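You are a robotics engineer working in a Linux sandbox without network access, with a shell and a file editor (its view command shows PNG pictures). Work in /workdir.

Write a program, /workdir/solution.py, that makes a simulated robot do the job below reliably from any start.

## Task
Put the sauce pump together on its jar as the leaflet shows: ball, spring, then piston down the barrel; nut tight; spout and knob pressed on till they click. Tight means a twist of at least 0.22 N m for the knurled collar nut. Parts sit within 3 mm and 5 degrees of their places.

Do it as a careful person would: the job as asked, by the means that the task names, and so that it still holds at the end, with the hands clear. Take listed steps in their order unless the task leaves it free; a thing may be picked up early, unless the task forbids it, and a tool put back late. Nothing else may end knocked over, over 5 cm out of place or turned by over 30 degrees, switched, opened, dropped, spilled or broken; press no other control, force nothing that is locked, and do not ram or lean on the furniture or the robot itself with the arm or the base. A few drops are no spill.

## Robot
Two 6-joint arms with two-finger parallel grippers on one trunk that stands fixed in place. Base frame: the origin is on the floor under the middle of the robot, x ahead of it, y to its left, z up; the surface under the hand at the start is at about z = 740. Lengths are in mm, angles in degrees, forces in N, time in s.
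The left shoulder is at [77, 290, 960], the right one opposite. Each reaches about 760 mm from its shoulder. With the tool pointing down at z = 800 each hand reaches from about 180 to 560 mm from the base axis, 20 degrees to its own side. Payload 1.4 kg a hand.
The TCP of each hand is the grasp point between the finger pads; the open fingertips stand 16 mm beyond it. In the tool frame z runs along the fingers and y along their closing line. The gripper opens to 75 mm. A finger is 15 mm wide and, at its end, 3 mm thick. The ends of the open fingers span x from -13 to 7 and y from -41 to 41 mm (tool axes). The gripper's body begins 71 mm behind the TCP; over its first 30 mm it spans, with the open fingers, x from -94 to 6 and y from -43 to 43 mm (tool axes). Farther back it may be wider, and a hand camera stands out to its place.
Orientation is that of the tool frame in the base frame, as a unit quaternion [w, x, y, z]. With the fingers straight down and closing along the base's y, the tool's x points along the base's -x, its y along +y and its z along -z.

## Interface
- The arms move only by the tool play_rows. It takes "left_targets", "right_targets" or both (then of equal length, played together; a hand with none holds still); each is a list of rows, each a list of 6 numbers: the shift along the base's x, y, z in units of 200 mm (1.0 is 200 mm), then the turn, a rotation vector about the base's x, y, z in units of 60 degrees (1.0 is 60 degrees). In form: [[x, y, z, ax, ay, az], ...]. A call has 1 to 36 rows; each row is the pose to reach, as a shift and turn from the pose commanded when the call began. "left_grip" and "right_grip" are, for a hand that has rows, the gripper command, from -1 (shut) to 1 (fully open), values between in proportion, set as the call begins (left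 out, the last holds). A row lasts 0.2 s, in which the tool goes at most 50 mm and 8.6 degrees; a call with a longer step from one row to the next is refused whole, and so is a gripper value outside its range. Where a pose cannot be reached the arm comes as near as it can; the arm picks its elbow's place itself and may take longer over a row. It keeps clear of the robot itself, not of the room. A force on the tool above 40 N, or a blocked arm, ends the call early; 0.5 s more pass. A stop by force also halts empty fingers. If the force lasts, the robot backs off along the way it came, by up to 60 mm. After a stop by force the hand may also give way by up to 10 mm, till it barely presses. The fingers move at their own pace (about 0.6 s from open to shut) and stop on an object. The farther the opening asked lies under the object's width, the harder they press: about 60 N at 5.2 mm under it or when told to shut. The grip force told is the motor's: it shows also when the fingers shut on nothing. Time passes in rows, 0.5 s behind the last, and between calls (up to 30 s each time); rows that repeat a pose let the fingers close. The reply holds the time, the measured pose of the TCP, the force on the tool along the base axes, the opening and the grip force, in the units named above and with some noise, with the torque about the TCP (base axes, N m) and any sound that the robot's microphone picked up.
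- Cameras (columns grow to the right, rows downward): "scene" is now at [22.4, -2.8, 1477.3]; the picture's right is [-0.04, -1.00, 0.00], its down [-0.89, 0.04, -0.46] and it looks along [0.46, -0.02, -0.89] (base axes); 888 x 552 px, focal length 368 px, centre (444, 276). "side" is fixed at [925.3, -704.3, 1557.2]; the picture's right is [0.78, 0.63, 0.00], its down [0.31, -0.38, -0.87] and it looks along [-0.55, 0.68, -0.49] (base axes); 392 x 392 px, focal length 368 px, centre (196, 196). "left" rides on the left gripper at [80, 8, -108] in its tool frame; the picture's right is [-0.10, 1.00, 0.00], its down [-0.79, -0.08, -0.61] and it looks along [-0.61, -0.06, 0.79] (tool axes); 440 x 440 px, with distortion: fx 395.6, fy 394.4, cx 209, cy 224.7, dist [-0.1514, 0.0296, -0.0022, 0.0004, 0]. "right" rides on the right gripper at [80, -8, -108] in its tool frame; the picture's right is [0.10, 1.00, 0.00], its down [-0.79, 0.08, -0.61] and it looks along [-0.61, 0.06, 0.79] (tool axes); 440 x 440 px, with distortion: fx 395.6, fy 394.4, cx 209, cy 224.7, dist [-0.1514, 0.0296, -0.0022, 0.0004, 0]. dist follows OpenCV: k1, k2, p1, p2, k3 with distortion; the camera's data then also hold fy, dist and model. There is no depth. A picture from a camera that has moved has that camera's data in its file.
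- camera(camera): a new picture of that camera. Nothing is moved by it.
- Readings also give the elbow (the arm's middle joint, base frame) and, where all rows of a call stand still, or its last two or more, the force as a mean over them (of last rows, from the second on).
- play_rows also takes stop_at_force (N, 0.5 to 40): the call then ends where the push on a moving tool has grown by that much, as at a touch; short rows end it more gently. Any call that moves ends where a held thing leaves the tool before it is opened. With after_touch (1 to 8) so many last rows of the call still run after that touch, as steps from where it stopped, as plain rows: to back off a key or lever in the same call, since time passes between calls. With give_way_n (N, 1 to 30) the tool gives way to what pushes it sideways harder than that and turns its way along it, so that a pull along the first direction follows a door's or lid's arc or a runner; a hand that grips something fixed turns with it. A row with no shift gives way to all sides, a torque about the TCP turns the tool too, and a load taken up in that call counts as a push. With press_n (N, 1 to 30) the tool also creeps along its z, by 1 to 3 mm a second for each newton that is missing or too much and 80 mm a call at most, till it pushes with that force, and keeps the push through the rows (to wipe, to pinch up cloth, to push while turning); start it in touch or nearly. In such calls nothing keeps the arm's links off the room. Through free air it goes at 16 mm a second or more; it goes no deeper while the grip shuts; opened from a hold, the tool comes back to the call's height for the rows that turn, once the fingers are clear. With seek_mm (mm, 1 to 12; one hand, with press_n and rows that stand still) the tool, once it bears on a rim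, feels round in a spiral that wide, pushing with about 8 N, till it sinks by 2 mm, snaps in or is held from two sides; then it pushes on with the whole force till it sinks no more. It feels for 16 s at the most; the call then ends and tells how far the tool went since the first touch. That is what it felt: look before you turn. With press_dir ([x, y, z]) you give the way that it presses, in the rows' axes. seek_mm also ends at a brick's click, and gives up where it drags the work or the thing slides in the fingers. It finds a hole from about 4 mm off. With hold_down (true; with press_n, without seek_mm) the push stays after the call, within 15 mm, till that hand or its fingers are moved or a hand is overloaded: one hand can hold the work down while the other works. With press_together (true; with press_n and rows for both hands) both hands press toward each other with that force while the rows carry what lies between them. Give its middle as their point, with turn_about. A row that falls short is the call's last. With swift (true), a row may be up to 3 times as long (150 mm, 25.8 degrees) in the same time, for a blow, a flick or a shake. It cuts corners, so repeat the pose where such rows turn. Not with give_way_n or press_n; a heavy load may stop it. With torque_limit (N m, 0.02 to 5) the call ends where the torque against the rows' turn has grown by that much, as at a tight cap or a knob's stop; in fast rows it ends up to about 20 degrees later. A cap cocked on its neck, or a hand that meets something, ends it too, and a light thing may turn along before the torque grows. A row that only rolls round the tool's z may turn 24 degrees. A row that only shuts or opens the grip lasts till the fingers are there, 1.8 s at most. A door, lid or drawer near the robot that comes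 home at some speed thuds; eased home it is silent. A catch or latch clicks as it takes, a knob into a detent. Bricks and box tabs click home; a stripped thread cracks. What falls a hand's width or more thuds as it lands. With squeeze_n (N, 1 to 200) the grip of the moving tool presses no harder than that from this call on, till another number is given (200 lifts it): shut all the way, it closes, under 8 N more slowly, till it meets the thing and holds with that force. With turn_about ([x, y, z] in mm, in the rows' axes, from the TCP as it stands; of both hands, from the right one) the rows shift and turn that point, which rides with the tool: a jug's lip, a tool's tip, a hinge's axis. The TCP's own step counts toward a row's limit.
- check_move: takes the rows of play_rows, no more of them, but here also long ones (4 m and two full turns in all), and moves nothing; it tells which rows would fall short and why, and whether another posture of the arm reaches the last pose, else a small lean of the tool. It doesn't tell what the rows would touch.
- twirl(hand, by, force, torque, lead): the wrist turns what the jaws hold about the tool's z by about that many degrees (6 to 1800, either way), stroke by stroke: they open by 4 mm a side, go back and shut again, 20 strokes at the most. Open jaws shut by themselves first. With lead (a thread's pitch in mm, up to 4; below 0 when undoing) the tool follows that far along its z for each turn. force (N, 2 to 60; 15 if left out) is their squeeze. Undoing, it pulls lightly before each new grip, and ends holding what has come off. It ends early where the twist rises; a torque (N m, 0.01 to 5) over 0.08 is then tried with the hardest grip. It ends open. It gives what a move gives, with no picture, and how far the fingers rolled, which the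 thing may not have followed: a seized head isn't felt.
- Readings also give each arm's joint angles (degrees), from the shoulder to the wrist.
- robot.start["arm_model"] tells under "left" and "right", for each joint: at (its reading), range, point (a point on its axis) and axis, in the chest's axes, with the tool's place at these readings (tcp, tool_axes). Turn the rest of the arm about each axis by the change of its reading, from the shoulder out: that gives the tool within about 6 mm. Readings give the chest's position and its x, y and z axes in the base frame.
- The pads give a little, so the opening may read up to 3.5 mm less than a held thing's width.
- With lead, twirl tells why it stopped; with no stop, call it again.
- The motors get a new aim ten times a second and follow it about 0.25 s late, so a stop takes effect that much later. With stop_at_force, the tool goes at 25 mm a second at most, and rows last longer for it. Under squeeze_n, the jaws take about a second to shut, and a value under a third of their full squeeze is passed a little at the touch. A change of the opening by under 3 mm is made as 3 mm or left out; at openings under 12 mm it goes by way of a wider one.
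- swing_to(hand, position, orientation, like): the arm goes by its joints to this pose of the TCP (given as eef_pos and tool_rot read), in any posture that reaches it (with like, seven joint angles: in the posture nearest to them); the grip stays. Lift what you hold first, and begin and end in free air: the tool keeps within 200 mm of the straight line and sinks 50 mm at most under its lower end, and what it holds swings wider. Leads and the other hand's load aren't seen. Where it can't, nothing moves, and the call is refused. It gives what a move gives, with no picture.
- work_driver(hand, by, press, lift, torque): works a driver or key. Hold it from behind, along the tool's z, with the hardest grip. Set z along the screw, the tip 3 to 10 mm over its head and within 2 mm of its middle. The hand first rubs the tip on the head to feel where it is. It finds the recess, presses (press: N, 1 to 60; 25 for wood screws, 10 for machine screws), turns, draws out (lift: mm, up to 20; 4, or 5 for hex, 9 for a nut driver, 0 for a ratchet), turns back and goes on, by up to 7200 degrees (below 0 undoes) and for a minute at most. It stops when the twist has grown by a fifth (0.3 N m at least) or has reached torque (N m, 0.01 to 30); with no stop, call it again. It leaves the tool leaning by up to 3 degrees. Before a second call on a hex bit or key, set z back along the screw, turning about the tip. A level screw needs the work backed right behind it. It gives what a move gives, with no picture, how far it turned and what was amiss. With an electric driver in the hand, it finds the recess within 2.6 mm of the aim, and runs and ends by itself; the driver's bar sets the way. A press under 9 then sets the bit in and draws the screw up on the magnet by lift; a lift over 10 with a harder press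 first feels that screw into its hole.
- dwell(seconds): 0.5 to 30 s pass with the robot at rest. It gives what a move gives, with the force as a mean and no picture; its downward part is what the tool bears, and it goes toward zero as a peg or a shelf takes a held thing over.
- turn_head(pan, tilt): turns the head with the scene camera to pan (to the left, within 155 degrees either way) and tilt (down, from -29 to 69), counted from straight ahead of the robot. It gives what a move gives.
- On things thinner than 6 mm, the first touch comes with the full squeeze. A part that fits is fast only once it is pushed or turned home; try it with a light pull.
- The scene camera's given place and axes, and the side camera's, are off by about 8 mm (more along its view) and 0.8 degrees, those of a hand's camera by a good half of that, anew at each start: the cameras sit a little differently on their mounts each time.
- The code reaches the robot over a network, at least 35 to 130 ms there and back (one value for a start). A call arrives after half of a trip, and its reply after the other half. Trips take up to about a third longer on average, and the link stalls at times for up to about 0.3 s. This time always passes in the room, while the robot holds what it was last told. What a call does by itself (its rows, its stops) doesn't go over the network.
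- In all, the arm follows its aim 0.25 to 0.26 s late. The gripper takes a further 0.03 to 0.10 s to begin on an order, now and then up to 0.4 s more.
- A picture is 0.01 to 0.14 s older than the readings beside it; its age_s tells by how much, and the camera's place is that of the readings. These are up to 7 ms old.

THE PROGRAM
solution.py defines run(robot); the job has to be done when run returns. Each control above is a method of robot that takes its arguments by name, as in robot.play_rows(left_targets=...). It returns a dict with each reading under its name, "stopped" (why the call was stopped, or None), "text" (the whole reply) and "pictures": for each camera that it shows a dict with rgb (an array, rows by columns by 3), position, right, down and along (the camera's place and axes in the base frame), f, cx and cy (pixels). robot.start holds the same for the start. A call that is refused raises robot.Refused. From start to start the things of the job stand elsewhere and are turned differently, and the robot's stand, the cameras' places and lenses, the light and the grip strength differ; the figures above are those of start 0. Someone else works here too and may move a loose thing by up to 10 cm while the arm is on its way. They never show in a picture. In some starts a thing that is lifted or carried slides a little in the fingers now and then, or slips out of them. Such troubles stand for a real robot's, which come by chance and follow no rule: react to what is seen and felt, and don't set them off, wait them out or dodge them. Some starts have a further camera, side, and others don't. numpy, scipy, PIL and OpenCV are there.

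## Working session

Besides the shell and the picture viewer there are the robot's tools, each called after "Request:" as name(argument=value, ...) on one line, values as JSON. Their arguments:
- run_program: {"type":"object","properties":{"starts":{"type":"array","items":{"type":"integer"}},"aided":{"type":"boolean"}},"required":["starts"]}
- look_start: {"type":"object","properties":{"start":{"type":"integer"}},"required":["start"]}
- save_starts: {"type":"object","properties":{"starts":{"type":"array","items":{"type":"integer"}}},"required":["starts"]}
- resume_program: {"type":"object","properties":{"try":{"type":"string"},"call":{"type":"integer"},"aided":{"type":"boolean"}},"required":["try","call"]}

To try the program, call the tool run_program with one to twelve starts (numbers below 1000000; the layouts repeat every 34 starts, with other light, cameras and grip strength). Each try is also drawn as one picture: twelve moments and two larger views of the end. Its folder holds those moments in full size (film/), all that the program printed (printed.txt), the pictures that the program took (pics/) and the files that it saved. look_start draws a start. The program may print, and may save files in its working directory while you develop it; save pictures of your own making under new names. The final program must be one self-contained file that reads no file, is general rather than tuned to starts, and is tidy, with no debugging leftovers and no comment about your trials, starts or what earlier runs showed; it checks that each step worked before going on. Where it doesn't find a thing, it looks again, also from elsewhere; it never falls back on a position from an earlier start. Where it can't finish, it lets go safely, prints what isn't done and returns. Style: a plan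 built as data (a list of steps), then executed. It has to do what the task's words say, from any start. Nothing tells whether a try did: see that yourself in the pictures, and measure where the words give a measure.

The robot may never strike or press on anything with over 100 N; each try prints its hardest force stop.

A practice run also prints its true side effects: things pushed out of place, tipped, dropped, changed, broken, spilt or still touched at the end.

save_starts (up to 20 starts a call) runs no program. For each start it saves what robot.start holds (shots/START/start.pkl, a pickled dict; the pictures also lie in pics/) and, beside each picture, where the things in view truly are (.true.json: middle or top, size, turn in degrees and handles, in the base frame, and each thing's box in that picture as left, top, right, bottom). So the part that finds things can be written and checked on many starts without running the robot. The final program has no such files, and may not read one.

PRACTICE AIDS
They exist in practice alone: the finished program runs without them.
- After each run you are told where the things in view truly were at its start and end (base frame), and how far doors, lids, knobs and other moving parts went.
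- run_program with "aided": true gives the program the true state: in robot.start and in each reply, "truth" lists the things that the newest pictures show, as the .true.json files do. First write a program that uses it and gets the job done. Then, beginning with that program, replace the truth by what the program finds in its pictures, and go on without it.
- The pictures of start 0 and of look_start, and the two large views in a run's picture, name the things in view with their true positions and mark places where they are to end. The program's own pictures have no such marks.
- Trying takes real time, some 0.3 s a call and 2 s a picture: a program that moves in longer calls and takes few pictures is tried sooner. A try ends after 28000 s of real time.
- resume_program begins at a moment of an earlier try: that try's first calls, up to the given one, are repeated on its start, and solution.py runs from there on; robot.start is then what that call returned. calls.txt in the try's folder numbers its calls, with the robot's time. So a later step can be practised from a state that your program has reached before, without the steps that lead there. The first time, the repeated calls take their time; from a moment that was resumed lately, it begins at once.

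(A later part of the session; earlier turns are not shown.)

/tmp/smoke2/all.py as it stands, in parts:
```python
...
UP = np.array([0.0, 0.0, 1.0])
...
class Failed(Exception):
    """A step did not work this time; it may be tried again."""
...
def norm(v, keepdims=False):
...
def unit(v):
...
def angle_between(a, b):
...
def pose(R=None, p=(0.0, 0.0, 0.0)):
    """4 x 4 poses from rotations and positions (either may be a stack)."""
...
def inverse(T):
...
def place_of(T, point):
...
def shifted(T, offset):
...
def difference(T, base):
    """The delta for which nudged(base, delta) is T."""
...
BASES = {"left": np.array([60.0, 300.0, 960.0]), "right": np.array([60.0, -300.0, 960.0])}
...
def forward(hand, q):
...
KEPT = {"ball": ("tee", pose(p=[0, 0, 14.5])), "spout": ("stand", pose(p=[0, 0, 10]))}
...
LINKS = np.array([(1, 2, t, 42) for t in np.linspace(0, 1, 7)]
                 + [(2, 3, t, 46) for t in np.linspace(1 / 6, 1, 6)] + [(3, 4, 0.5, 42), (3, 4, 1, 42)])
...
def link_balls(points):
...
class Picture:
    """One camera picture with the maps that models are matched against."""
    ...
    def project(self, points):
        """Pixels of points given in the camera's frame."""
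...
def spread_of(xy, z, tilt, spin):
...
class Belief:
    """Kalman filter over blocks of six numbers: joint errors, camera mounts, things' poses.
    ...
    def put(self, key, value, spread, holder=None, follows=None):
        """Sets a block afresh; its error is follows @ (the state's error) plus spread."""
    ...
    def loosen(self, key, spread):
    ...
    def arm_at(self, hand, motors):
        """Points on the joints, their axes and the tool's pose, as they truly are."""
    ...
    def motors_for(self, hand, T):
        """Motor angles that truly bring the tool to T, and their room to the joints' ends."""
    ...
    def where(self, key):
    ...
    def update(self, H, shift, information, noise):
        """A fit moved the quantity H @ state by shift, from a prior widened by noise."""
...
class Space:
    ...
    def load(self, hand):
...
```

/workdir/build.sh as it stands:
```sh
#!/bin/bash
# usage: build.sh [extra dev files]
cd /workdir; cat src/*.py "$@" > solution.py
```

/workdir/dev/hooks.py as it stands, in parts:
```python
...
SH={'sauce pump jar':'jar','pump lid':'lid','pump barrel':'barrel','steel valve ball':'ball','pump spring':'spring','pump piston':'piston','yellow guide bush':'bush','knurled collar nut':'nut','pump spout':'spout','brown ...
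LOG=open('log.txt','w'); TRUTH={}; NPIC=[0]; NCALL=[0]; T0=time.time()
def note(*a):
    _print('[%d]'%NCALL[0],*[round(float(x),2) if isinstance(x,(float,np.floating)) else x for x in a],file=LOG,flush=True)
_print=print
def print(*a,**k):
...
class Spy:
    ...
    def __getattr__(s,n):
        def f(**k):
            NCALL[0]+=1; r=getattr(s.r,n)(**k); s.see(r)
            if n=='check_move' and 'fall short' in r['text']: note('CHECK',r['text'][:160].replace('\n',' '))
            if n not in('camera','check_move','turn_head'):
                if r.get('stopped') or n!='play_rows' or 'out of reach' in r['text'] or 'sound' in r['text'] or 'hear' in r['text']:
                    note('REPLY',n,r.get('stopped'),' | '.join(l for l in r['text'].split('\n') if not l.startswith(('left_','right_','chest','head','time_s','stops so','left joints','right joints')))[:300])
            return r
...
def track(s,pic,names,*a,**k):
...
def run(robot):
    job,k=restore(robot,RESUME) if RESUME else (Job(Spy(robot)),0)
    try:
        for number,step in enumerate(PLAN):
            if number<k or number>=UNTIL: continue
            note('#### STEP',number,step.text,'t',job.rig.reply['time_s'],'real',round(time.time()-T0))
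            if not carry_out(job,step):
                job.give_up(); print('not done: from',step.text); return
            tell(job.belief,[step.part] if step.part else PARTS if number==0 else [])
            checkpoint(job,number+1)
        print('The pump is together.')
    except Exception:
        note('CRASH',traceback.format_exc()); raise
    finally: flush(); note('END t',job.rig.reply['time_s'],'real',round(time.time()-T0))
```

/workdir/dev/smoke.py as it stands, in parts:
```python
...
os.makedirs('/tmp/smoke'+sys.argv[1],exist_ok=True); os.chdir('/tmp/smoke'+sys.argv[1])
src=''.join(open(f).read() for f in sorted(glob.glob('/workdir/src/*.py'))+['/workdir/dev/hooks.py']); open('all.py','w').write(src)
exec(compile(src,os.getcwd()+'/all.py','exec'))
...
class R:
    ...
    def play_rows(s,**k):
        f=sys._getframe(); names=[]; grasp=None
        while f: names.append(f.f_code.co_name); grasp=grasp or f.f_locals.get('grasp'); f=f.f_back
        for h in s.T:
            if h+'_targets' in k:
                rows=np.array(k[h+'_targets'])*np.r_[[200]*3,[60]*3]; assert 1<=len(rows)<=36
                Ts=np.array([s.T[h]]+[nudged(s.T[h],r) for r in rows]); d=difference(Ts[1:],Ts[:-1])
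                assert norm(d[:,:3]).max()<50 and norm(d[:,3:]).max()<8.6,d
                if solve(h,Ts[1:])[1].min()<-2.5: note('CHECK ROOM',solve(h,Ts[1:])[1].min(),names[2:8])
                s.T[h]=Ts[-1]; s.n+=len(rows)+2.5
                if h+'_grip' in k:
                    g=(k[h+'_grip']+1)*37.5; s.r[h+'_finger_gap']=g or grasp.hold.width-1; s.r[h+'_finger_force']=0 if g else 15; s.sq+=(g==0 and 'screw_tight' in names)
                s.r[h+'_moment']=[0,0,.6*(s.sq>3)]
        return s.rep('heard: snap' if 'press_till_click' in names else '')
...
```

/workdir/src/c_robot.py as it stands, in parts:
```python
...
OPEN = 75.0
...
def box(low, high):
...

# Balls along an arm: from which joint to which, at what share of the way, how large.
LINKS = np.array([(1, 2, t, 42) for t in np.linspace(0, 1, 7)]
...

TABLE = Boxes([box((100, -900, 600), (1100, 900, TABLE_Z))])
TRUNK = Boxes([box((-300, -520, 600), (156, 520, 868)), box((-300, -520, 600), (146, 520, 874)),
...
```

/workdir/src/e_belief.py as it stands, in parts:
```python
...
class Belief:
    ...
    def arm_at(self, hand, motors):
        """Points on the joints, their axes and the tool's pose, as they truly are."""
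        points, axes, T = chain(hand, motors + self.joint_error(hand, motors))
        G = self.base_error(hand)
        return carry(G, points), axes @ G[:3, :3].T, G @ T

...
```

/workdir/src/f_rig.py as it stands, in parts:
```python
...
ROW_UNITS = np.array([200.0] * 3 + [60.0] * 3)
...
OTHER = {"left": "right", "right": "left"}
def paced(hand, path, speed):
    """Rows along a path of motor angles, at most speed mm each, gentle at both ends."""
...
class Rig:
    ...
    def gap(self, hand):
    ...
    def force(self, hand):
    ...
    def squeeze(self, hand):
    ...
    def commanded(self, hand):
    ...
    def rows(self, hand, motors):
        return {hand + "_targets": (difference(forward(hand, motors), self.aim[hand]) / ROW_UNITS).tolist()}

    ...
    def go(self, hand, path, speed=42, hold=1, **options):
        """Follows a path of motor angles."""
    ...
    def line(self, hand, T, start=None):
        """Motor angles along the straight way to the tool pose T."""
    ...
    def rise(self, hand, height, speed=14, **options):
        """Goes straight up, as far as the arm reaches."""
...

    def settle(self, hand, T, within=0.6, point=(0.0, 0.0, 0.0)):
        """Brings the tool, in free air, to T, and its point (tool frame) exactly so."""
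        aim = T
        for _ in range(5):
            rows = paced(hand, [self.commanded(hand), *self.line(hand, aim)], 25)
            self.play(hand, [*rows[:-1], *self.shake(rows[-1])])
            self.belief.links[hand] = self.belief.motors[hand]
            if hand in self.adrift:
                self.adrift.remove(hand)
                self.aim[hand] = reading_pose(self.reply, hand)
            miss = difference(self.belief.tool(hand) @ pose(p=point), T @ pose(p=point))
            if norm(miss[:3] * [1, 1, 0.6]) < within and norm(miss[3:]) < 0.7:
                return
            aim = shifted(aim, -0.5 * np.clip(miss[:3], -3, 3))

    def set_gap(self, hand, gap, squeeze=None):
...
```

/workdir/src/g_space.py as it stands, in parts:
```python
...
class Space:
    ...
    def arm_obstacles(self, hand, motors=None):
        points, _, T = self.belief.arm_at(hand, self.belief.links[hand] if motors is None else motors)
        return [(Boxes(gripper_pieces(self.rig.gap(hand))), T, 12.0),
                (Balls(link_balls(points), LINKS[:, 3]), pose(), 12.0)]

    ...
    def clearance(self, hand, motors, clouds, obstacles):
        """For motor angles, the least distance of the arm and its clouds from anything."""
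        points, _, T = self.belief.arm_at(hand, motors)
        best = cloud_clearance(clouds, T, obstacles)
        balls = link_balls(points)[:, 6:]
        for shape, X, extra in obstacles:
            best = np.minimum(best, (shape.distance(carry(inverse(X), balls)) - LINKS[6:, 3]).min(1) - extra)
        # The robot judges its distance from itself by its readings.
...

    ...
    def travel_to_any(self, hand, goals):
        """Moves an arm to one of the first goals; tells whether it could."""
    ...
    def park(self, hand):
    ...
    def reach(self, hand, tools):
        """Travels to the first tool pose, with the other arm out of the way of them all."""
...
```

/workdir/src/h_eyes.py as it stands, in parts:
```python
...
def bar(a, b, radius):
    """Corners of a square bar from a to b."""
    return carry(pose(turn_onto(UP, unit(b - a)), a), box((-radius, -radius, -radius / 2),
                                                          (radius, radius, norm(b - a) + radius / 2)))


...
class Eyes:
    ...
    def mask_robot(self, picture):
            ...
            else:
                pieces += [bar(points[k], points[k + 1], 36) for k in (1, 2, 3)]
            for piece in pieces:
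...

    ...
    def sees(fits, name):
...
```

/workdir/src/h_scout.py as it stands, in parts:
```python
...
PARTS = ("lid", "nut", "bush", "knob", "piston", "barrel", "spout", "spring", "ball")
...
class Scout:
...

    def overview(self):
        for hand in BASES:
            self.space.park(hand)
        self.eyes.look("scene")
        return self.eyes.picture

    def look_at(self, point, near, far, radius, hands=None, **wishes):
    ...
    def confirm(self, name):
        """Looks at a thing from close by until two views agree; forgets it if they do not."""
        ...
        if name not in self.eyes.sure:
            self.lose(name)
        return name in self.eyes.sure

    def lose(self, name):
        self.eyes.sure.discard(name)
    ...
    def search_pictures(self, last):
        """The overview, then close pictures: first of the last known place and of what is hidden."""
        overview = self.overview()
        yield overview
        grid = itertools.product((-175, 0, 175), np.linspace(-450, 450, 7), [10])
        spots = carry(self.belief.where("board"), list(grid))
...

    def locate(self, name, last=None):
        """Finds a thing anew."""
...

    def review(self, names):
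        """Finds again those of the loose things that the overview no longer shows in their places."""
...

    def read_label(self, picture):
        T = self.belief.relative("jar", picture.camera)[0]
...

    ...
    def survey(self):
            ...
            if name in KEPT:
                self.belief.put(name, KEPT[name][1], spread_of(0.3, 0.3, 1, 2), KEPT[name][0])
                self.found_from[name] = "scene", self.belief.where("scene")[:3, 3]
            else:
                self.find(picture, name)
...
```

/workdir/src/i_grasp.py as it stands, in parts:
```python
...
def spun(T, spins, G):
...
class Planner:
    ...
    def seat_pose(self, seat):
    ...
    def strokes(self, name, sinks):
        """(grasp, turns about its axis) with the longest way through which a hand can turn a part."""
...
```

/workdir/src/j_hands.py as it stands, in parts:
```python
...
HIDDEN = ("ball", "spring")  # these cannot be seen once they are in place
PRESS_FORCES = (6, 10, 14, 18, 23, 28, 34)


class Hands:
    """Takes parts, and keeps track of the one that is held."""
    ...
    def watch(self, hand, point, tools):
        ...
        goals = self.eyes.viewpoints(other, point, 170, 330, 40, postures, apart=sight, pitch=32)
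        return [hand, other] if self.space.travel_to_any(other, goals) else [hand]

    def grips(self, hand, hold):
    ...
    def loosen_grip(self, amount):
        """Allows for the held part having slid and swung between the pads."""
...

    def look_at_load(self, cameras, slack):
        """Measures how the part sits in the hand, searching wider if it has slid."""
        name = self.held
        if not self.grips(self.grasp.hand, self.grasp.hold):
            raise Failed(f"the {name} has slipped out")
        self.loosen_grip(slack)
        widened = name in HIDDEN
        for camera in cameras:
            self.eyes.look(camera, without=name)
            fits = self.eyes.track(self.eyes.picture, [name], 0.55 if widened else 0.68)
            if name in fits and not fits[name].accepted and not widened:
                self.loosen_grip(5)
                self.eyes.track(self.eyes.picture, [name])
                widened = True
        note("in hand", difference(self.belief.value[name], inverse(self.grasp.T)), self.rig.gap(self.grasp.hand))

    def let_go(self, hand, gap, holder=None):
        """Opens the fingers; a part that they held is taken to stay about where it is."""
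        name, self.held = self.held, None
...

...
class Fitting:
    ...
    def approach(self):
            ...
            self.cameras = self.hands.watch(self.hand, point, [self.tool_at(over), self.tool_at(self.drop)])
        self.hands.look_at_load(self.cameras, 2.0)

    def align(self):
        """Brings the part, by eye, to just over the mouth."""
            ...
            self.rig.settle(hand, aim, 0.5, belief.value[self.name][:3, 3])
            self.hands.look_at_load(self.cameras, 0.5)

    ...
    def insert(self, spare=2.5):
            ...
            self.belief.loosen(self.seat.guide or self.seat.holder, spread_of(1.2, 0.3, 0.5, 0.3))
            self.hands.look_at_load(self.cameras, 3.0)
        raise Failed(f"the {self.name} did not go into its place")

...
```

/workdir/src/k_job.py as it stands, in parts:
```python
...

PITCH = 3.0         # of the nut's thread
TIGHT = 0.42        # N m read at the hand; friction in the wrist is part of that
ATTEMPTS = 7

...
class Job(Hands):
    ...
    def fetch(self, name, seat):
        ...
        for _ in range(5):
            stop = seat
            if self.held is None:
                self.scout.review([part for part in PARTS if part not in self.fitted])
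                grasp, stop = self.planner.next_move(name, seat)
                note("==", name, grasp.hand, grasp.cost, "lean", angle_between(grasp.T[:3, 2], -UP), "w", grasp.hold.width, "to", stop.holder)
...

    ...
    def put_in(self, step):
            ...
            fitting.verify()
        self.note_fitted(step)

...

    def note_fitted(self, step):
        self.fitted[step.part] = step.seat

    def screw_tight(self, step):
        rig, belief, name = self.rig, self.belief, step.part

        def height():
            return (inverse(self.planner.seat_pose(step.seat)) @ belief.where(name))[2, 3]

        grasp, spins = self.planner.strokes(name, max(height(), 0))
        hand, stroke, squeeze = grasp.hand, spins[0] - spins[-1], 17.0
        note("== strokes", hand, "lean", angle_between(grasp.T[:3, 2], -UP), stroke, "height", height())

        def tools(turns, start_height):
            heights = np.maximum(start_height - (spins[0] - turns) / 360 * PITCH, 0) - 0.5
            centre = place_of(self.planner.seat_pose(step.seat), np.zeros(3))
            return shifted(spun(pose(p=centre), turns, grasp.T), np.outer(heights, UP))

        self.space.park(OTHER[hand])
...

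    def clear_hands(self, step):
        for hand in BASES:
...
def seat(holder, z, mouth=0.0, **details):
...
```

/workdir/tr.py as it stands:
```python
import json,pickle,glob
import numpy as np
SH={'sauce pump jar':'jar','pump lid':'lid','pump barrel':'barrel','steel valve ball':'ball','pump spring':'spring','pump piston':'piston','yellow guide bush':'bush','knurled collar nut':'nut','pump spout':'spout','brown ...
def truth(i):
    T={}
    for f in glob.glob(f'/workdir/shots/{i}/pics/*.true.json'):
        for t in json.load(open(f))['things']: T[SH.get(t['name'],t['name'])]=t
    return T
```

View /workdir/v/m.png

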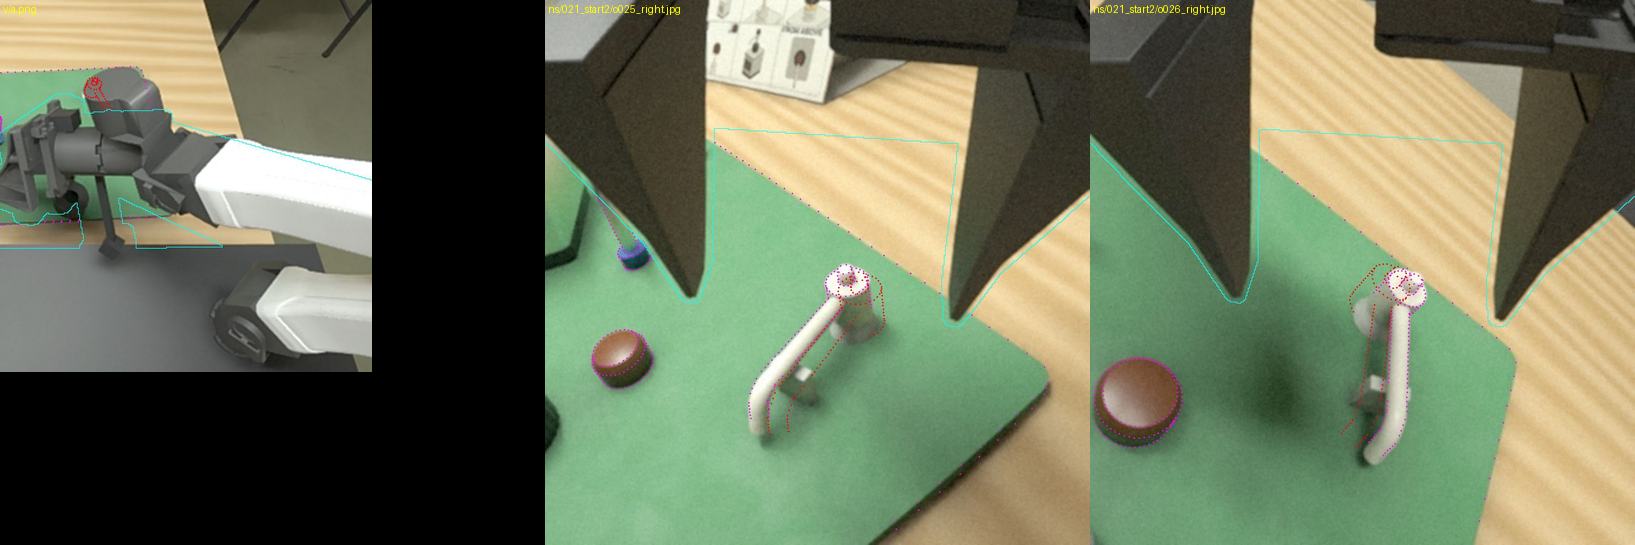

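```bash
cd /workdir && cat > /tmp/w.py <<'E'
exec(open('/workdir/dev/lib.py').read())
import os
S=pickle.load(open('runs/021_start2/cp02_76.pkl','rb'))[2]['belief'] if 0 else None
class U(pickle.Unpickler):
    def find_class(s,m,n):
        try: return super().find_class(m,n)
        except Exception: return globals()[n]
S=U(open('runs/021_start2/cp02_76.pkl','rb')).load()[2]
st=pickle.load(open('shots/2/start.pkl','rb')); b=Belief(st); b.__dict__.update(S['belief'])
print(sorted(os.listdir('runs/021_start2/pics'))[40:50])
im=cv2.imread('runs/021_start2/o023_scene.jpg')
pic=Picture('scene',st['pictures']['scene'],None); C=inverse(b.where('scene'))
for h in BASES:
    pts,ax,T=b.arm_at(h,b.links[h]); print(h,b.links[h])
    def circ(p,r,c):
        q=place_of(C,p); u=pic.project(q); cv2.circle(im,tuple(np.rint(u*2+.5).astype(int).tolist()),int(2*r*368/q[2]),c,1)
    for p,r in zip(link_balls(pts),LINKS[:,3]): circ(p,r,(0,0,255))
    circ(pts[4]+50*ax[4],36,(255,0,0)); circ(pts[4],3,(0,255,0)); circ(pts[3],3,(0,255,0))
cv2.imwrite('v/a.png',im[150:900,300:1776])
E
python3 /tmp/w.py
```

```text
['077_left.json', '077_left.png', '078_right.json', '078_right.png', '086_left.json', '086_left.png', '087_right.json', '087_right.png', '093_left.json', '093_left.png']
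left [-38.86  14.65  12.65 -25.57  -2.7  -28.06]
right [  45.06  -16.66   64.48 -108.41   26.57  -23.69]
```

View /workdir/v/a.png

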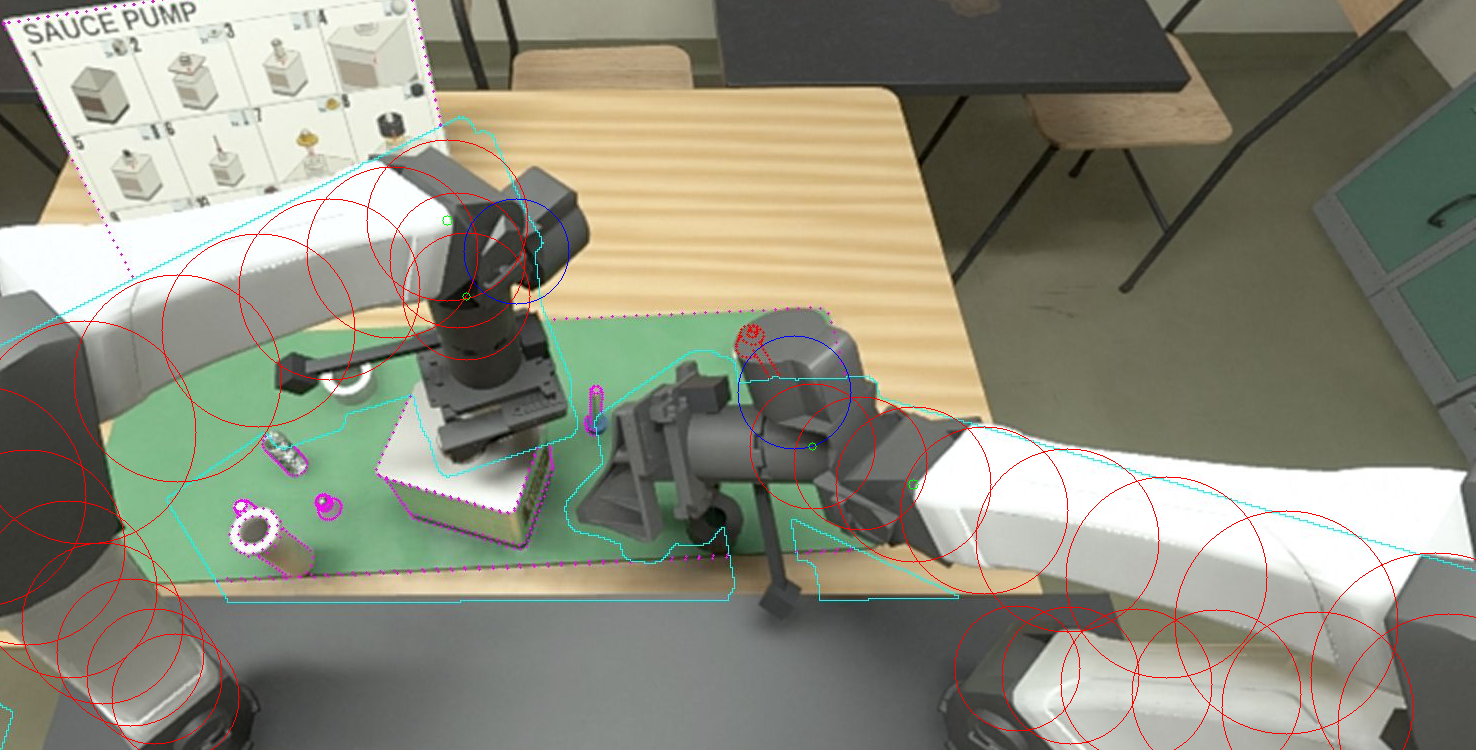

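```bash
cd /workdir && cat > /tmp/ed.py <<'E'
import sys
def rep(f,a,b,n=1):
    p='/workdir/'+f; s=open(p).read()
    assert s.count(a)>=1,(f,a[:60])
    assert n==0 or s.count(a)==n,(f,a[:60],s.count(a))
    open(p,'w').write(s.replace(a,b))
def between(f,a,b,new):
    p='/workdir/'+f; s=open(p).read(); i=s.index(a); j=s.index(b,i) if b else len(s)
    open(p,'w').write(s[:i]+new+s[j:])
E
cp /tmp/ed.py dev/ed.py
cat > /tmp/e.py <<'E'
exec(open('/workdir/dev/ed.py').read())
between('src/c_robot.py','# Balls along an arm','TABLE = Boxes','''def skeleton(points, axes):
    """An arm's shoulder, elbow, forearm's bend, knuckle, wrist and wrist motor."""
    shoulder, elbow, knuckle, wrist = np.moveaxis(points[..., 1:5, :], -2, 0)
    bend = 0.75 * elbow + 0.25 * knuckle + 0.15 * np.cross(knuckle - elbow, axes[..., 2, :])
    return np.stack([shoulder, elbow, bend, knuckle, wrist, wrist + 60 * axes[..., 4, :]], -2)


# Balls along the skeleton: after which of its points, at what share of the way, how large.
LINKS = np.array([(0, t, 42) for t in np.linspace(0, 1, 7)] + [(2, t, 42) for t in np.linspace(0, 1, 6)]
                 + [(3, 0.5, 42), (3, 1, 42), (4, 1, 42)])
FAR_FROM_HAND = 10  # so many of them, from the shoulder out, can be met by the arm's own hand


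def link_balls(points, axes):
    bones, first = skeleton(points, axes), LINKS[:, 0].astype(int)
    return bones[..., first, :] + np.diff(bones, axis=-2)[..., first, :] * LINKS[:, 1:2]


''')
rep('src/g_space.py','points, _, T =','points, axes, T =',0)
rep('src/g_space.py','link_balls(points)','link_balls(points, axes)',0)
rep('src/g_space.py','LINKS[:, 3]','LINKS[:, 2]',0)
rep('src/g_space.py','LINKS[6:, 3]','LINKS[6:, 2]',0)
rep('src/h_eyes.py','points, _, T = self.belief.arm_at','points, axes, T = self.belief.arm_at')
rep('src/h_eyes.py','pieces += [bar(points[k], points[k + 1], 36) for k in (1, 2, 3)]','''bones = skeleton(points, axes)
                pieces += [bar(a, b, 38) for a, b in zip(bones, bones[1:])]''')
rep('src/h_eyes.py','box((-radius, -radius, -radius / 2),\n                                                          (radius, radius, norm(b - a) + radius / 2)))','box((-radius, -radius, -radius),\n                                                          (radius, radius, norm(b - a) + radius)))')
rep('src/f_rig.py','''        return {hand + "_targets": (difference(forward(hand, motors), self.aim[hand]) / ROW_UNITS).tolist()}''','''        rows = difference(forward(hand, motors), self.aim[hand])
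        for before, turn in zip(rows[:, 3:], rows[1:, 3:]):
            if norm(turn - before) > 180:
                turn -= 360 * unit(turn)
        return {hand + "_targets": (rows / ROW_UNITS).tolist()}''')

# scout
rep('src/h_scout.py','''        self.lose(name)
        for picture in self.search_pictures(last):''','''        self.lose(name)
        if name in KEPT and self.expect_kept(name) and self.confirm(name):
            return
        for picture in self.search_pictures(last):''')
rep('src/h_scout.py','''    def overview(self):
        for hand in BASES:
            self.space.park(hand)
        self.eyes.look("scene")
        return self.eyes.picture
''','''    def expect_kept(self, name):
        """Takes a part to be on its fixture until a close look tells."""
        self.belief.put(name, KEPT[name][1], spread_of(0.3, 0.3, 1, 2), KEPT[name][0])
        self.found_from[name] = "scene", self.belief.where("scene")[:3, 3]
        return True

    def overview(self):
        """The fits in a picture of the head camera, with the arms out of its view."""
        for hand in BASES:
            self.space.park(hand)
        return self.eyes.look("scene")
''')
rep('src/h_scout.py','''        overview = self.overview()
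        yield overview
''','''        self.overview()
        yield self.eyes.picture
''')
rep('src/h_scout.py','''                self.belief.put(name, KEPT[name][1], spread_of(0.3, 0.3, 1, 2), KEPT[name][0])
                self.found_from[name] = "scene", self.belief.where("scene")[:3, 3]
            else:''','''                self.expect_kept(name)
            else:''')
between('src/h_scout.py','    def review(self','    def read_label','''    def follow_jar(self):
        """Finds the jar again, with what is on it, after it has been moved."""
        for spread in (spread_of(8, 0, 0, 4), spread_of(40, 0, 0, 10), spread_of(20, 0, 0, 40)):
            self.belief.loosen("jar", spread)
            self.eyes.sure.discard("jar")
            self.overview()
            if self.eyes.sees(self.eyes.track(self.eyes.picture, ["jar"], 0.72), "jar"):
                self.eyes.sure.add("jar")
                return
        raise Failed("the jar was not found")

    def review(self, names):
        """Finds again the jar, and those of these loose parts that are no longer in their places."""
        def missing(fits):
            gone = [name for name, fit in fits.items() if fit.share > 0.5 and fit.matched < 0.45]
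            return [name for name in ("jar", *names)
                    if name not in self.eyes.sure or (name in gone and name != "ball")]

        for name in missing(self.eyes.look("scene")) and missing(self.overview()):
            if name == "jar":
                self.follow_jar()
            else:
                self.locate(name)

''')
# hands
rep('src/j_hands.py','return [hand, other] if self.space.travel_to_any(other, goals) else [hand]','return [hand, other if self.space.travel_to_any(other, goals) else "scene"]')
between('src/j_hands.py','    def look_at_load','    def let_go','''    def look_at_load(self, cameras, slack):
        """Measures how the part sits in the hand, searching wider if it has slid; lists what else was seen."""
        name, seen = self.held, set()
        if not self.grips(self.grasp.hand, self.grasp.hold):
            raise Failed(f"the {name} has slipped out")
        self.loosen_grip(slack)
        widened = name in HIDDEN
        for camera in cameras:
            seen.update(thing for thing, fit in self.eyes.look(camera, without=name).items() if fit.accepted)
            fits = self.eyes.track(self.eyes.picture, [name] * (name != "ball"), 0.55 if widened else 0.68)
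            if name in fits and not fits[name].accepted and not widened:
                self.loosen_grip(5)
                self.eyes.track(self.eyes.picture, [name])
                widened = True
        note("in hand", difference(self.belief.value[name], inverse(self.grasp.T)), self.rig.gap(self.grasp.hand))
        return seen

''')
rep('src/j_hands.py','''        self.hands.look_at_load(self.cameras, 2.0)

''','''        self.look(2.0)

    def look(self, slack):
        """Measures part and seat anew, and fails if the jar is not where it was."""
        seen = self.hands.look_at_load(self.cameras, slack)
        stack = {"jar", "lid", self.seat.holder, self.seat.guide} - {self.name}
        if self.seat.holder and not stack & seen and not self.hands.eyes.sees(self.hands.eyes.look("scene"), "jar"):
            self.hands.eyes.sure.discard("jar")
            raise Failed("the jar is not where it was")

''')
rep('src/j_hands.py','self.hands.look_at_load(self.cameras, 0.5)','self.look(0.5)',0)
rep('src/j_hands.py','self.hands.look_at_load(self.cameras, 3.0)','self.look(3.0)',0)
rep('src/k_job.py','''            stop = seat
            if self.held is None:
                self.scout.review([part for part in PARTS if part not in self.fitted])
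''','''            stop = seat
            self.scout.review([part for part in PARTS if part not in self.fitted and not self.held])
            if self.held is None:
''')
between('src/k_job.py','    def screw_tight','    def clear_hands','''    def screw_tight(self, step):
        screwing = Screwing(self, step.part, step.seat)
        screwing.approach()
        for _ in range(int(1700 / screwing.span) + 2):
            if screwing.stroke() > TIGHT:
                break
        else:
            raise Failed(f"the {step.part} did not come tight")
        self.rig.rise(screwing.hand, 24)
        note("tight", screwing.height())
        if screwing.height() > 2.5:
            raise Failed(f"the {step.part} has jammed before its end")
        self.fitted[step.part] = step.seat

''')
rep('src/k_job.py','self.note_fitted(step)','self.fitted[step.part] = step.seat',0)
rep('src/k_job.py','''    def note_fitted(self, step):
        self.fitted[step.part] = step.seat

''','')
rep('src/k_job.py','''PITCH = 3.0         # of the nut's thread
TIGHT = 0.42        # N m read at the hand; friction in the wrist is part of that
''','')
rep('src/j_hands.py','PRESS_FORCES = (6, 10, 14, 18, 23, 28, 34)\n','''PRESS_FORCES = (6, 10, 14, 18, 23, 28, 34)
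PITCH = 3.0   # of the nut's thread
TIGHT = 0.42  # N m read at the hand; friction in the wrist is part of that
''')
s=open('/workdir/src/j_hands.py').read().rstrip('\n')+'''


class Screwing:
    """A nut being turned down its thread. The light grip slips before the thread can strip."""

    def __init__(self, hands, name, seat):
        self.hands, self.name, self.seat = hands, name, seat
        self.rig, self.belief, self.planner = hands.rig, hands.belief, hands.planner
        self.grasp, self.spins = self.planner.strokes(name, max(self.height(), 0))
        self.hand, self.span = self.grasp.hand, self.spins[0] - self.spins[-1]
        self.at, self.squeeze = len(self.spins) // 2, 14.0
        note("== strokes", self.hand, "lean", angle_between(self.grasp.T[:3, 2], -UP), self.span, "height", self.height())

    def height(self):
        return (inverse(self.planner.seat_pose(self.seat)) @ self.belief.where(self.name))[2, 3]

    def tools(self, sinking):
        """The tool's poses along a stroke that begins at the nut's present height."""
        heights = np.maximum(self.height() - sinking * (self.spins[0] - self.spins) / 360 * PITCH, 0)
        centre = self.planner.seat_pose(self.seat)[:3, 3]
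        return shifted(spun(pose(p=centre), self.spins, self.grasp.T), np.outer(heights - 0.5, UP))

    def approach(self):
        self.hands.space.park(OTHER[self.hand])
        self.rig.set_gap(self.hand, OPEN, 200)
        self.hands.space.reach(self.hand, [shifted(self.tools(False)[self.at], 14 * UP)])
        self.hands.eyes.look(self.hand)

    def stroke(self):
        """Takes the nut and turns it as far as the wrist goes; gives the greatest twist felt."""
        rig, belief, hand = self.rig, self.belief, self.hand
        back = belief.motors_for(hand, self.tools(False)[self.at::-1])[0]
        rig.settle(hand, self.tools(False)[0], 1.5, by_way_of=back)
        rig.set_gap(hand, 0, self.squeeze)
        if not self.hands.grips(hand, self.grasp.hold):
            raise Failed(f"the fingers did not close on the {self.name}")
        path, twist = belief.motors_for(hand, self.tools(True))[0], 0.0
        ends_soon = self.height() < self.span / 360 * PITCH + 1
        for part in np.array_split(np.arange(1, len(path)), int(self.span / 50) + 1 if ends_soon else 1):
            if twist < TIGHT + 0.1:
                rig.go(hand, path[part], hold=2)
                twist, self.at = max(twist, rig.twist(hand)), part[-1]
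                note("stroke", self.height(), rig.twist(hand), rig.gap(hand), rig.squeeze(hand), rig.force(hand))
        if twist > 0.2 or rig.squeeze(hand) < 9:
            self.squeeze = min(self.squeeze + 3, 32)
        rig.set_gap(hand, OPEN, 200)
        sunk = np.clip((self.spins[0] - self.spins[self.at]) / 360 * PITCH, 0, max(self.height(), 0))
        belief.value[self.name] = shifted(belief.value[self.name], -sunk * UP)
        belief.loosen(self.name, spread_of(0.1, 0.5, 0.3, 0))
        self.hands.eyes.look(hand)
        return twist


'''
open('/workdir/src/j_hands.py','w').write(s)
rep('src/f_rig.py','point=(0.0, 0.0, 0.0)):','point=(0.0, 0.0, 0.0), by_way_of=None):')
rep('src/f_rig.py','''            rows = paced(hand, [self.commanded(hand), *self.line(hand, aim)], 25)
''','''            path, speed = (self.line(hand, aim), 25) if by_way_of is None else (by_way_of, 42)
            rows, by_way_of = paced(hand, [self.commanded(hand), *path], speed), None
''')
rep('dev/hooks.py',"            NCALL[0]+=1; r=","            if NCALL[0]-STEP0[0]>LIMIT: raise RuntimeError('watchdog')\n            NCALL[0]+=1; r=")
rep('dev/hooks.py',"T0=time.time()\n","T0=time.time(); STEP0=[0]; LIMIT=170\n")
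rep('dev/hooks.py',"            note('#### STEP'","            STEP0[0]=NCALL[0]; note('#### STEP'")
rep('dev/hooks.py',"note('CRASH',traceback.format_exc()); raise","note('CRASH',traceback.format_exc()[-900:]); _print('CRASH')")
rep('dev/smoke.py',"s.sq+=(g==0 and 'screw_tight' in names)","s.sq+=(g==0 and 'screw_tight' in names)")
E
python3 /tmp/e.py && tail -c 300 src/i_grasp.py | cat -A | tail -4 && python3 dev/smoke.py 2 && python3 dev/smoke.py 12
```

```text
            raise Failed(f"no hand can turn the {name}")$
        return best[1:]$
$
$
== lid left 0.4 lean 0.0 w 42.6 to jar;== barrel left 1.29 lean 10.0 w 42 to lid;== ball left 0.22 lean 0.0 w 15 to barrel;== spring left 0.18 lean 0.0 w 23 to barrel;== piston left 0.1 lean 10.0 w 12 to barrel;== bush left 1.49 lean 10.0 w 21 to barrel;== nut left 0.38 lean 20.0 w 55.8 to lid;== strokes left lean 28.0 156.0 height 9.0;   g=(k[h+'_grip']+1)*37.5; s.r[h+'_finger_gap']=g or grasp.hold.width-1; s.r[h+'_finger_force']=0 if g else 15; s.sq+=(g==0 and 'screw_tight' in names);END t 261.3 real 8;
CRASH
== lid left 1.04 lean 20.0 w 42.6 to jar;== barrel left 2.06 lean 28.0 w 42 to lid;== ball left 1.05 lean 20.0 w 15 to barrel;== spring left 0.64 lean 20.0 w 23 to barrel;== piston right 1.08 lean 28.0 w 12 to barrel;== bush right 3.1 lean 42.0 w 21 to barrel;== nut right 0.4 lean 20.0 w 55.8 to lid;== strokes right lean 28.0 156.0 height 9.0;   g=(k[h+'_grip']+1)*37.5; s.r[h+'_finger_gap']=g or grasp.hold.width-1; s.r[h+'_finger_force']=0 if g else 15; s.sq+=(g==0 and 'screw_tight' in names);END t 232.3 real 11;
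CRASH
```

```bash
cd /workdir && sed -i "s/grasp=grasp or f.f_locals.get('grasp');/grasp=grasp or f.f_locals.get('grasp') or getattr(f.f_locals.get('self'),'grasp',None);/" dev/smoke.py && python3 dev/smoke.py 2 | tail -c 330 && ./build.sh dev/hooks.py && (nohup sh -c 'sleep 240; top -b -n 2 -d 5 | tail -25 | cut -c1-110 > /tmp/top.txt; ps aux --sort=-%cpu | head -12 | cut -c1-150 >> /tmp/top.txt' >/dev/null 2>&1 &)
```

```text
18 lean 0.0 w 23 to barrel;== piston left 0.1 lean 10.0 w 12 to barrel;== bush left 1.49 lean 10.0 w 21 to barrel;== nut left 0.38 lean 20.0 w 55.8 to lid;== strokes left lean 28.0 156.0 height 9.0;== spout right 0.66 lean 28.0 w 26 to piston;== knob left 1.34 lean 10.0 w 35.8 to spout;END t 400.0 real 13;
The pump is together.
```

Request:
run_program(starts=[2,12,4,7], aided=true)

```text
start 2: the program ran to its end; ended at 837 s after 440 calls; force stops 0; side effects: none; picture: runs/022_start2/film.png
truly, at the start (base frame, mm): sauce pump jar middle [298.0, 121.0, 810.0], turned -17.0 degrees; pump lid middle [478.0, 456.0, 766.0], turned -99.0 degrees; pump barrel middle [220.0, 304.0, 805.0], turned -90.0 degrees; steel valve ball middle [278.0, 283.0, 772.0], turned -87.0 degrees; pump spring middle [328.0, 328.0, 782.0], turned -166.0 degrees; pump piston middle [373.0, -1.0, 793.0], turned 114.0 degrees; yellow guide bush middle [475.0, 149.0, 762.0], turned 178.0 degrees; knurled collar nut middle [257.0, -120.0, 765.0], turned 65.0 degrees; pump spout middle [431.0, -195.0, 779.0], turned -67.0 degrees; brown pump knob middle [335.0, -111.0, 760.0], turned -151.0 degrees; green pump board middle [365.0, 127.0, 759.0], turned -87.0 degrees; sauce pump leaflet middle [718.0, 399.0, 873.0], turned -77.0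 degrees
truly, at the end (base frame, mm): sauce pump jar middle [297.0, 121.0, 810.0], turned -17.0 degrees; pump lid middle [297.0, 122.0, 878.0], turned 163.0 degrees; pump barrel middle [296.0, 122.0, 849.0], turned -163.0 degrees; pump spring middle [296.0, 123.0, 850.0], turned 149.0 degrees; pump piston middle [296.0, 122.0, 926.0], turned 131.0 degrees; yellow guide bush middle [296.0, 122.0, 910.0], turned 178.0 degrees; knurled collar nut middle [297.0, 122.0, 898.0], turned 88.0 degrees; pump spout middle [431.0, -195.0, 779.0], turned -67.0 degrees; brown pump knob middle [334.0, -111.0, 760.0], turned -151.0 degrees
screw the nut tight: the left arm was stopped: stopped in row 6 (left hand): the held thing left the tool; the commanded pose is now the measured one
screw the nut tight: the left arm was stopped: stopped in row 7 (left hand): the held thing left the tool; the commanded pose is now the measured one
screw the nut tight: the left arm was stopped: stopped in row 5 (left hand): the held thing left the tool; the commanded pose is now the measured one
screw the nut tight: the left arm was stopped: stopped in row 5 (left hand): the held thing left the tool; the commanded pose is now the measured one
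screw the nut tight: the left arm was stopped: stopped in row 6 (left hand): the held thing left the tool; the commanded pose is now the measured one
screw the nut tight: the left arm was stopped: stopped in row 6 (left hand): the held thing left the tool; the commanded pose is now the measured one
screw the nut tight: the left arm was stopped: stopped in row 6 (left hand): the held thing left the tool; the commanded pose is now the measured one
not done: from screw the nut tight

start 12: the program ran to its end; ended at 1068 s after 534 calls; force stops 0; side effects: pump piston is still touched; pump nut is still touched; picture: runs/022_start12/film.png
truly, at the start (base frame, mm): sauce pump jar middle [405.0, -50.0, 810.0], turned -121.0 degrees; pump lid middle [543.0, 369.0, 766.0], turned -173.0 degrees; pump barrel middle [522.0, 146.0, 805.0], turned -113.0 degrees; steel valve ball middle [415.0, 160.0, 772.0], turned -90.0 degrees; pump spring middle [440.0, 337.0, 782.0], turned -112.0 degrees; pump piston middle [635.0, -224.0, 793.0], turned 106.0 degrees; yellow guide bush middle [636.0, -52.0, 762.0], turned 68.0 degrees; knurled collar nut middle [395.0, -261.0, 765.0], turned 163.0 degrees; pump spout middle [546.0, -324.0, 779.0], turned -70.0 degrees; brown pump knob middle [555.0, -233.0, 760.0], turned 60.0 degrees; green pump board middle [495.0, 0.0, 759.0], turned -90.0 degrees
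truly, at the end (base frame, mm): sauce pump jar middle [405.0, -50.0, 810.0], turned -122.0 degrees; pump lid middle [166.0, -528.0, 945.0], turned -33.0 degrees; pump barrel middle [163.0, -518.0, 918.0], turned 114.0 degrees; pump spring middle [163.0, -519.0, 919.0], turned 127.0 degrees; pump piston middle [172.0, -544.0, 991.0], turned 48.0 degrees; yellow guide bush middle [169.0, -538.0, 975.0], turned -9.0 degrees; knurled collar nut middle [169.0, -535.0, 964.0], turned 85.0 degrees; pump spout middle [546.0, -324.0, 779.0], turned -70.0 degrees; brown pump knob middle [555.0, -233.0, 760.0], turned 60.0 degrees
screw the nut tight: the right arm was stopped: stopped in row 4 (right hand): the held thing left the tool; the commanded pose is now the measured one
screw the nut tight: the right arm was stopped: stopped in row 8 (right hand): the held thing left the tool; the commanded pose is now the measured one
screw the nut tight: the right arm was stopped: stopped in row 3 (right hand): the held thing left the tool; the commanded pose is now the measured one
screw the nut tight: the right arm was stopped: stopped in row 9 (right hand): the held thing left the tool; the commanded pose is now the measured one
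screw the nut tight: the right arm was stopped: stopped in row 3 (right hand): the held thing left the tool; the commanded pose is now the measured one
screw the nut tight: the right arm was stopped: stopped in row 5 (right hand): the held thing left the tool; the commanded pose is now the measured one
screw the nut tight: the right arm was stopped: stopped in row 9 (right hand): the held thing left the tool; the commanded pose is now the measured one
not done: from screw the nut tight

start 4: the program ran to its end; ended at 987 s after 547 calls; force stops 0; side effects: none; picture: runs/022_start4/film.png
truly, at the start (base frame, mm): sauce pump jar middle [465.0, 185.0, 810.0], turned 0.0 degrees; pump lid middle [510.0, 396.0, 766.0], turned 153.0 degrees; pump barrel middle [267.0, 243.0, 805.0], turned -125.0 degrees; steel valve ball middle [310.0, 312.0, 772.0], turned -89.0 degrees; pump spring middle [377.0, 509.0, 782.0], turned -80.0 degrees; pump piston middle [255.0, 28.0, 793.0], turned -8.0 degrees; yellow guide bush middle [264.0, 128.0, 762.0], turned 46.0 degrees; knurled collar nut middle [385.0, -278.0, 763.0], turned -81.0 degrees; pump spout middle [450.0, -170.0, 779.0], turned -69.0 degrees; brown pump knob middle [269.0, -201.0, 760.0], turned 47.0 degrees; green pump board middle [393.0, 154.0, 759.0], turned -89.0 degrees
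truly, at the end (base frame, mm): sauce pump jar middle [465.0, 185.0, 810.0], turned -1.0 degrees; pump lid middle [465.0, 185.0, 878.0], turned 179.0 degrees; pump barrel middle [465.0, 186.0, 849.0], turned -109.0 degrees; pump spring middle [465.0, 186.0, 850.0], turned -126.0 degrees; pump piston middle [465.0, 186.0, 925.0], turned 32.0 degrees; yellow guide bush middle [465.0, 186.0, 910.0], turned 100.0 degrees; knurled collar nut middle [465.0, 185.0, 898.0], turned -39.0 degrees; pump spout middle [465.0, 144.0, 971.0], turned 0.0 degrees; brown pump knob middle [465.0, 186.0, 993.0], turned 100.0 degrees
screw the nut tight: the left arm was stopped: stopped in row 5 (left hand): the held thing left the tool; the commanded pose is now the measured one
screw the nut tight: the left arm was stopped: stopped in row 5 (left hand): the held thing left the tool; the commanded pose is now the measured one
screw the nut tight: the left arm was stopped: stopped in row 5 (left hand): the held thing left the tool; the commanded pose is now the measured one
screw the nut tight: the left arm was stopped: stopped in row 7 (left hand): the held thing left the tool; the commanded pose is now the measured one
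screw the nut tight: the left arm was stopped: stopped in row 5 (left hand): the held thing left the tool; the commanded pose is now the measured one
The pump is together.

start 7: the program ran to its end; ended at 358 s after 185 calls; force stops 0; side effects: none; picture: runs/022_start7/film.png
truly, at the start (base frame, mm): sauce pump jar middle [335.0, 143.0, 810.0], turned -79.0 degrees; pump lid middle [485.0, 526.0, 766.0], turned -140.0 degrees; pump barrel middle [288.0, 251.0, 805.0], turned 127.0 degrees; steel valve ball middle [315.0, 310.0, 772.0], turned -90.0 degrees; pump spring middle [577.0, 349.0, 751.0], turned 90.0 degrees; pump piston middle [386.0, 290.0, 793.0], turned -100.0 degrees; yellow guide bush middle [414.0, 19.0, 762.0], turned 32.0 degrees; knurled collar nut middle [288.0, -80.0, 765.0], turned 83.0 degrees; pump spout middle [446.0, -174.0, 779.0], turned -70.0 degrees; brown pump knob middle [434.0, -269.0, 760.0], turned -172.0 degrees; green pump board middle [395.0, 150.0, 759.0], turned -90.0 degrees
truly, at the end (base frame, mm): sauce pump jar middle [335.0, 143.0, 810.0], turned -79.0 degrees; pump lid middle [335.0, 143.0, 878.0], turned 101.0 degrees; pump barrel middle [335.0, 142.0, 849.0], turned 101.0 degrees; steel valve ball middle [335.0, 142.0, 805.0], turned 24.0 degrees; pump spring middle [577.0, 349.0, 751.0], turned 90.0 degrees; pump piston middle [386.0, 290.0, 793.0], turned -100.0 degrees; yellow guide bush middle [414.0, 19.0, 762.0], turned 32.0 degrees; knurled collar nut middle [288.0, -80.0, 765.0], turned 82.0 degrees; pump spout middle [446.0, -174.0, 779.0], turned -70.0 degrees; brown pump knob middle [434.0, -269.0, 760.0], turned -172.0 degrees
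put the spring down the barrel: no grasp takes the spring to its place
put the spring down the barrel: no grasp takes the spring to its place
put the spring down the barrel: no grasp takes the spring to its place
put the spring down the barrel: no grasp takes the spring to its place
put the spring down the barrel: no grasp takes the spring to its place
put the spring down the barrel: no grasp takes the spring to its place
put the spring down the barrel: no grasp takes the spring to its place
not done: from put the spring down the barrel
```

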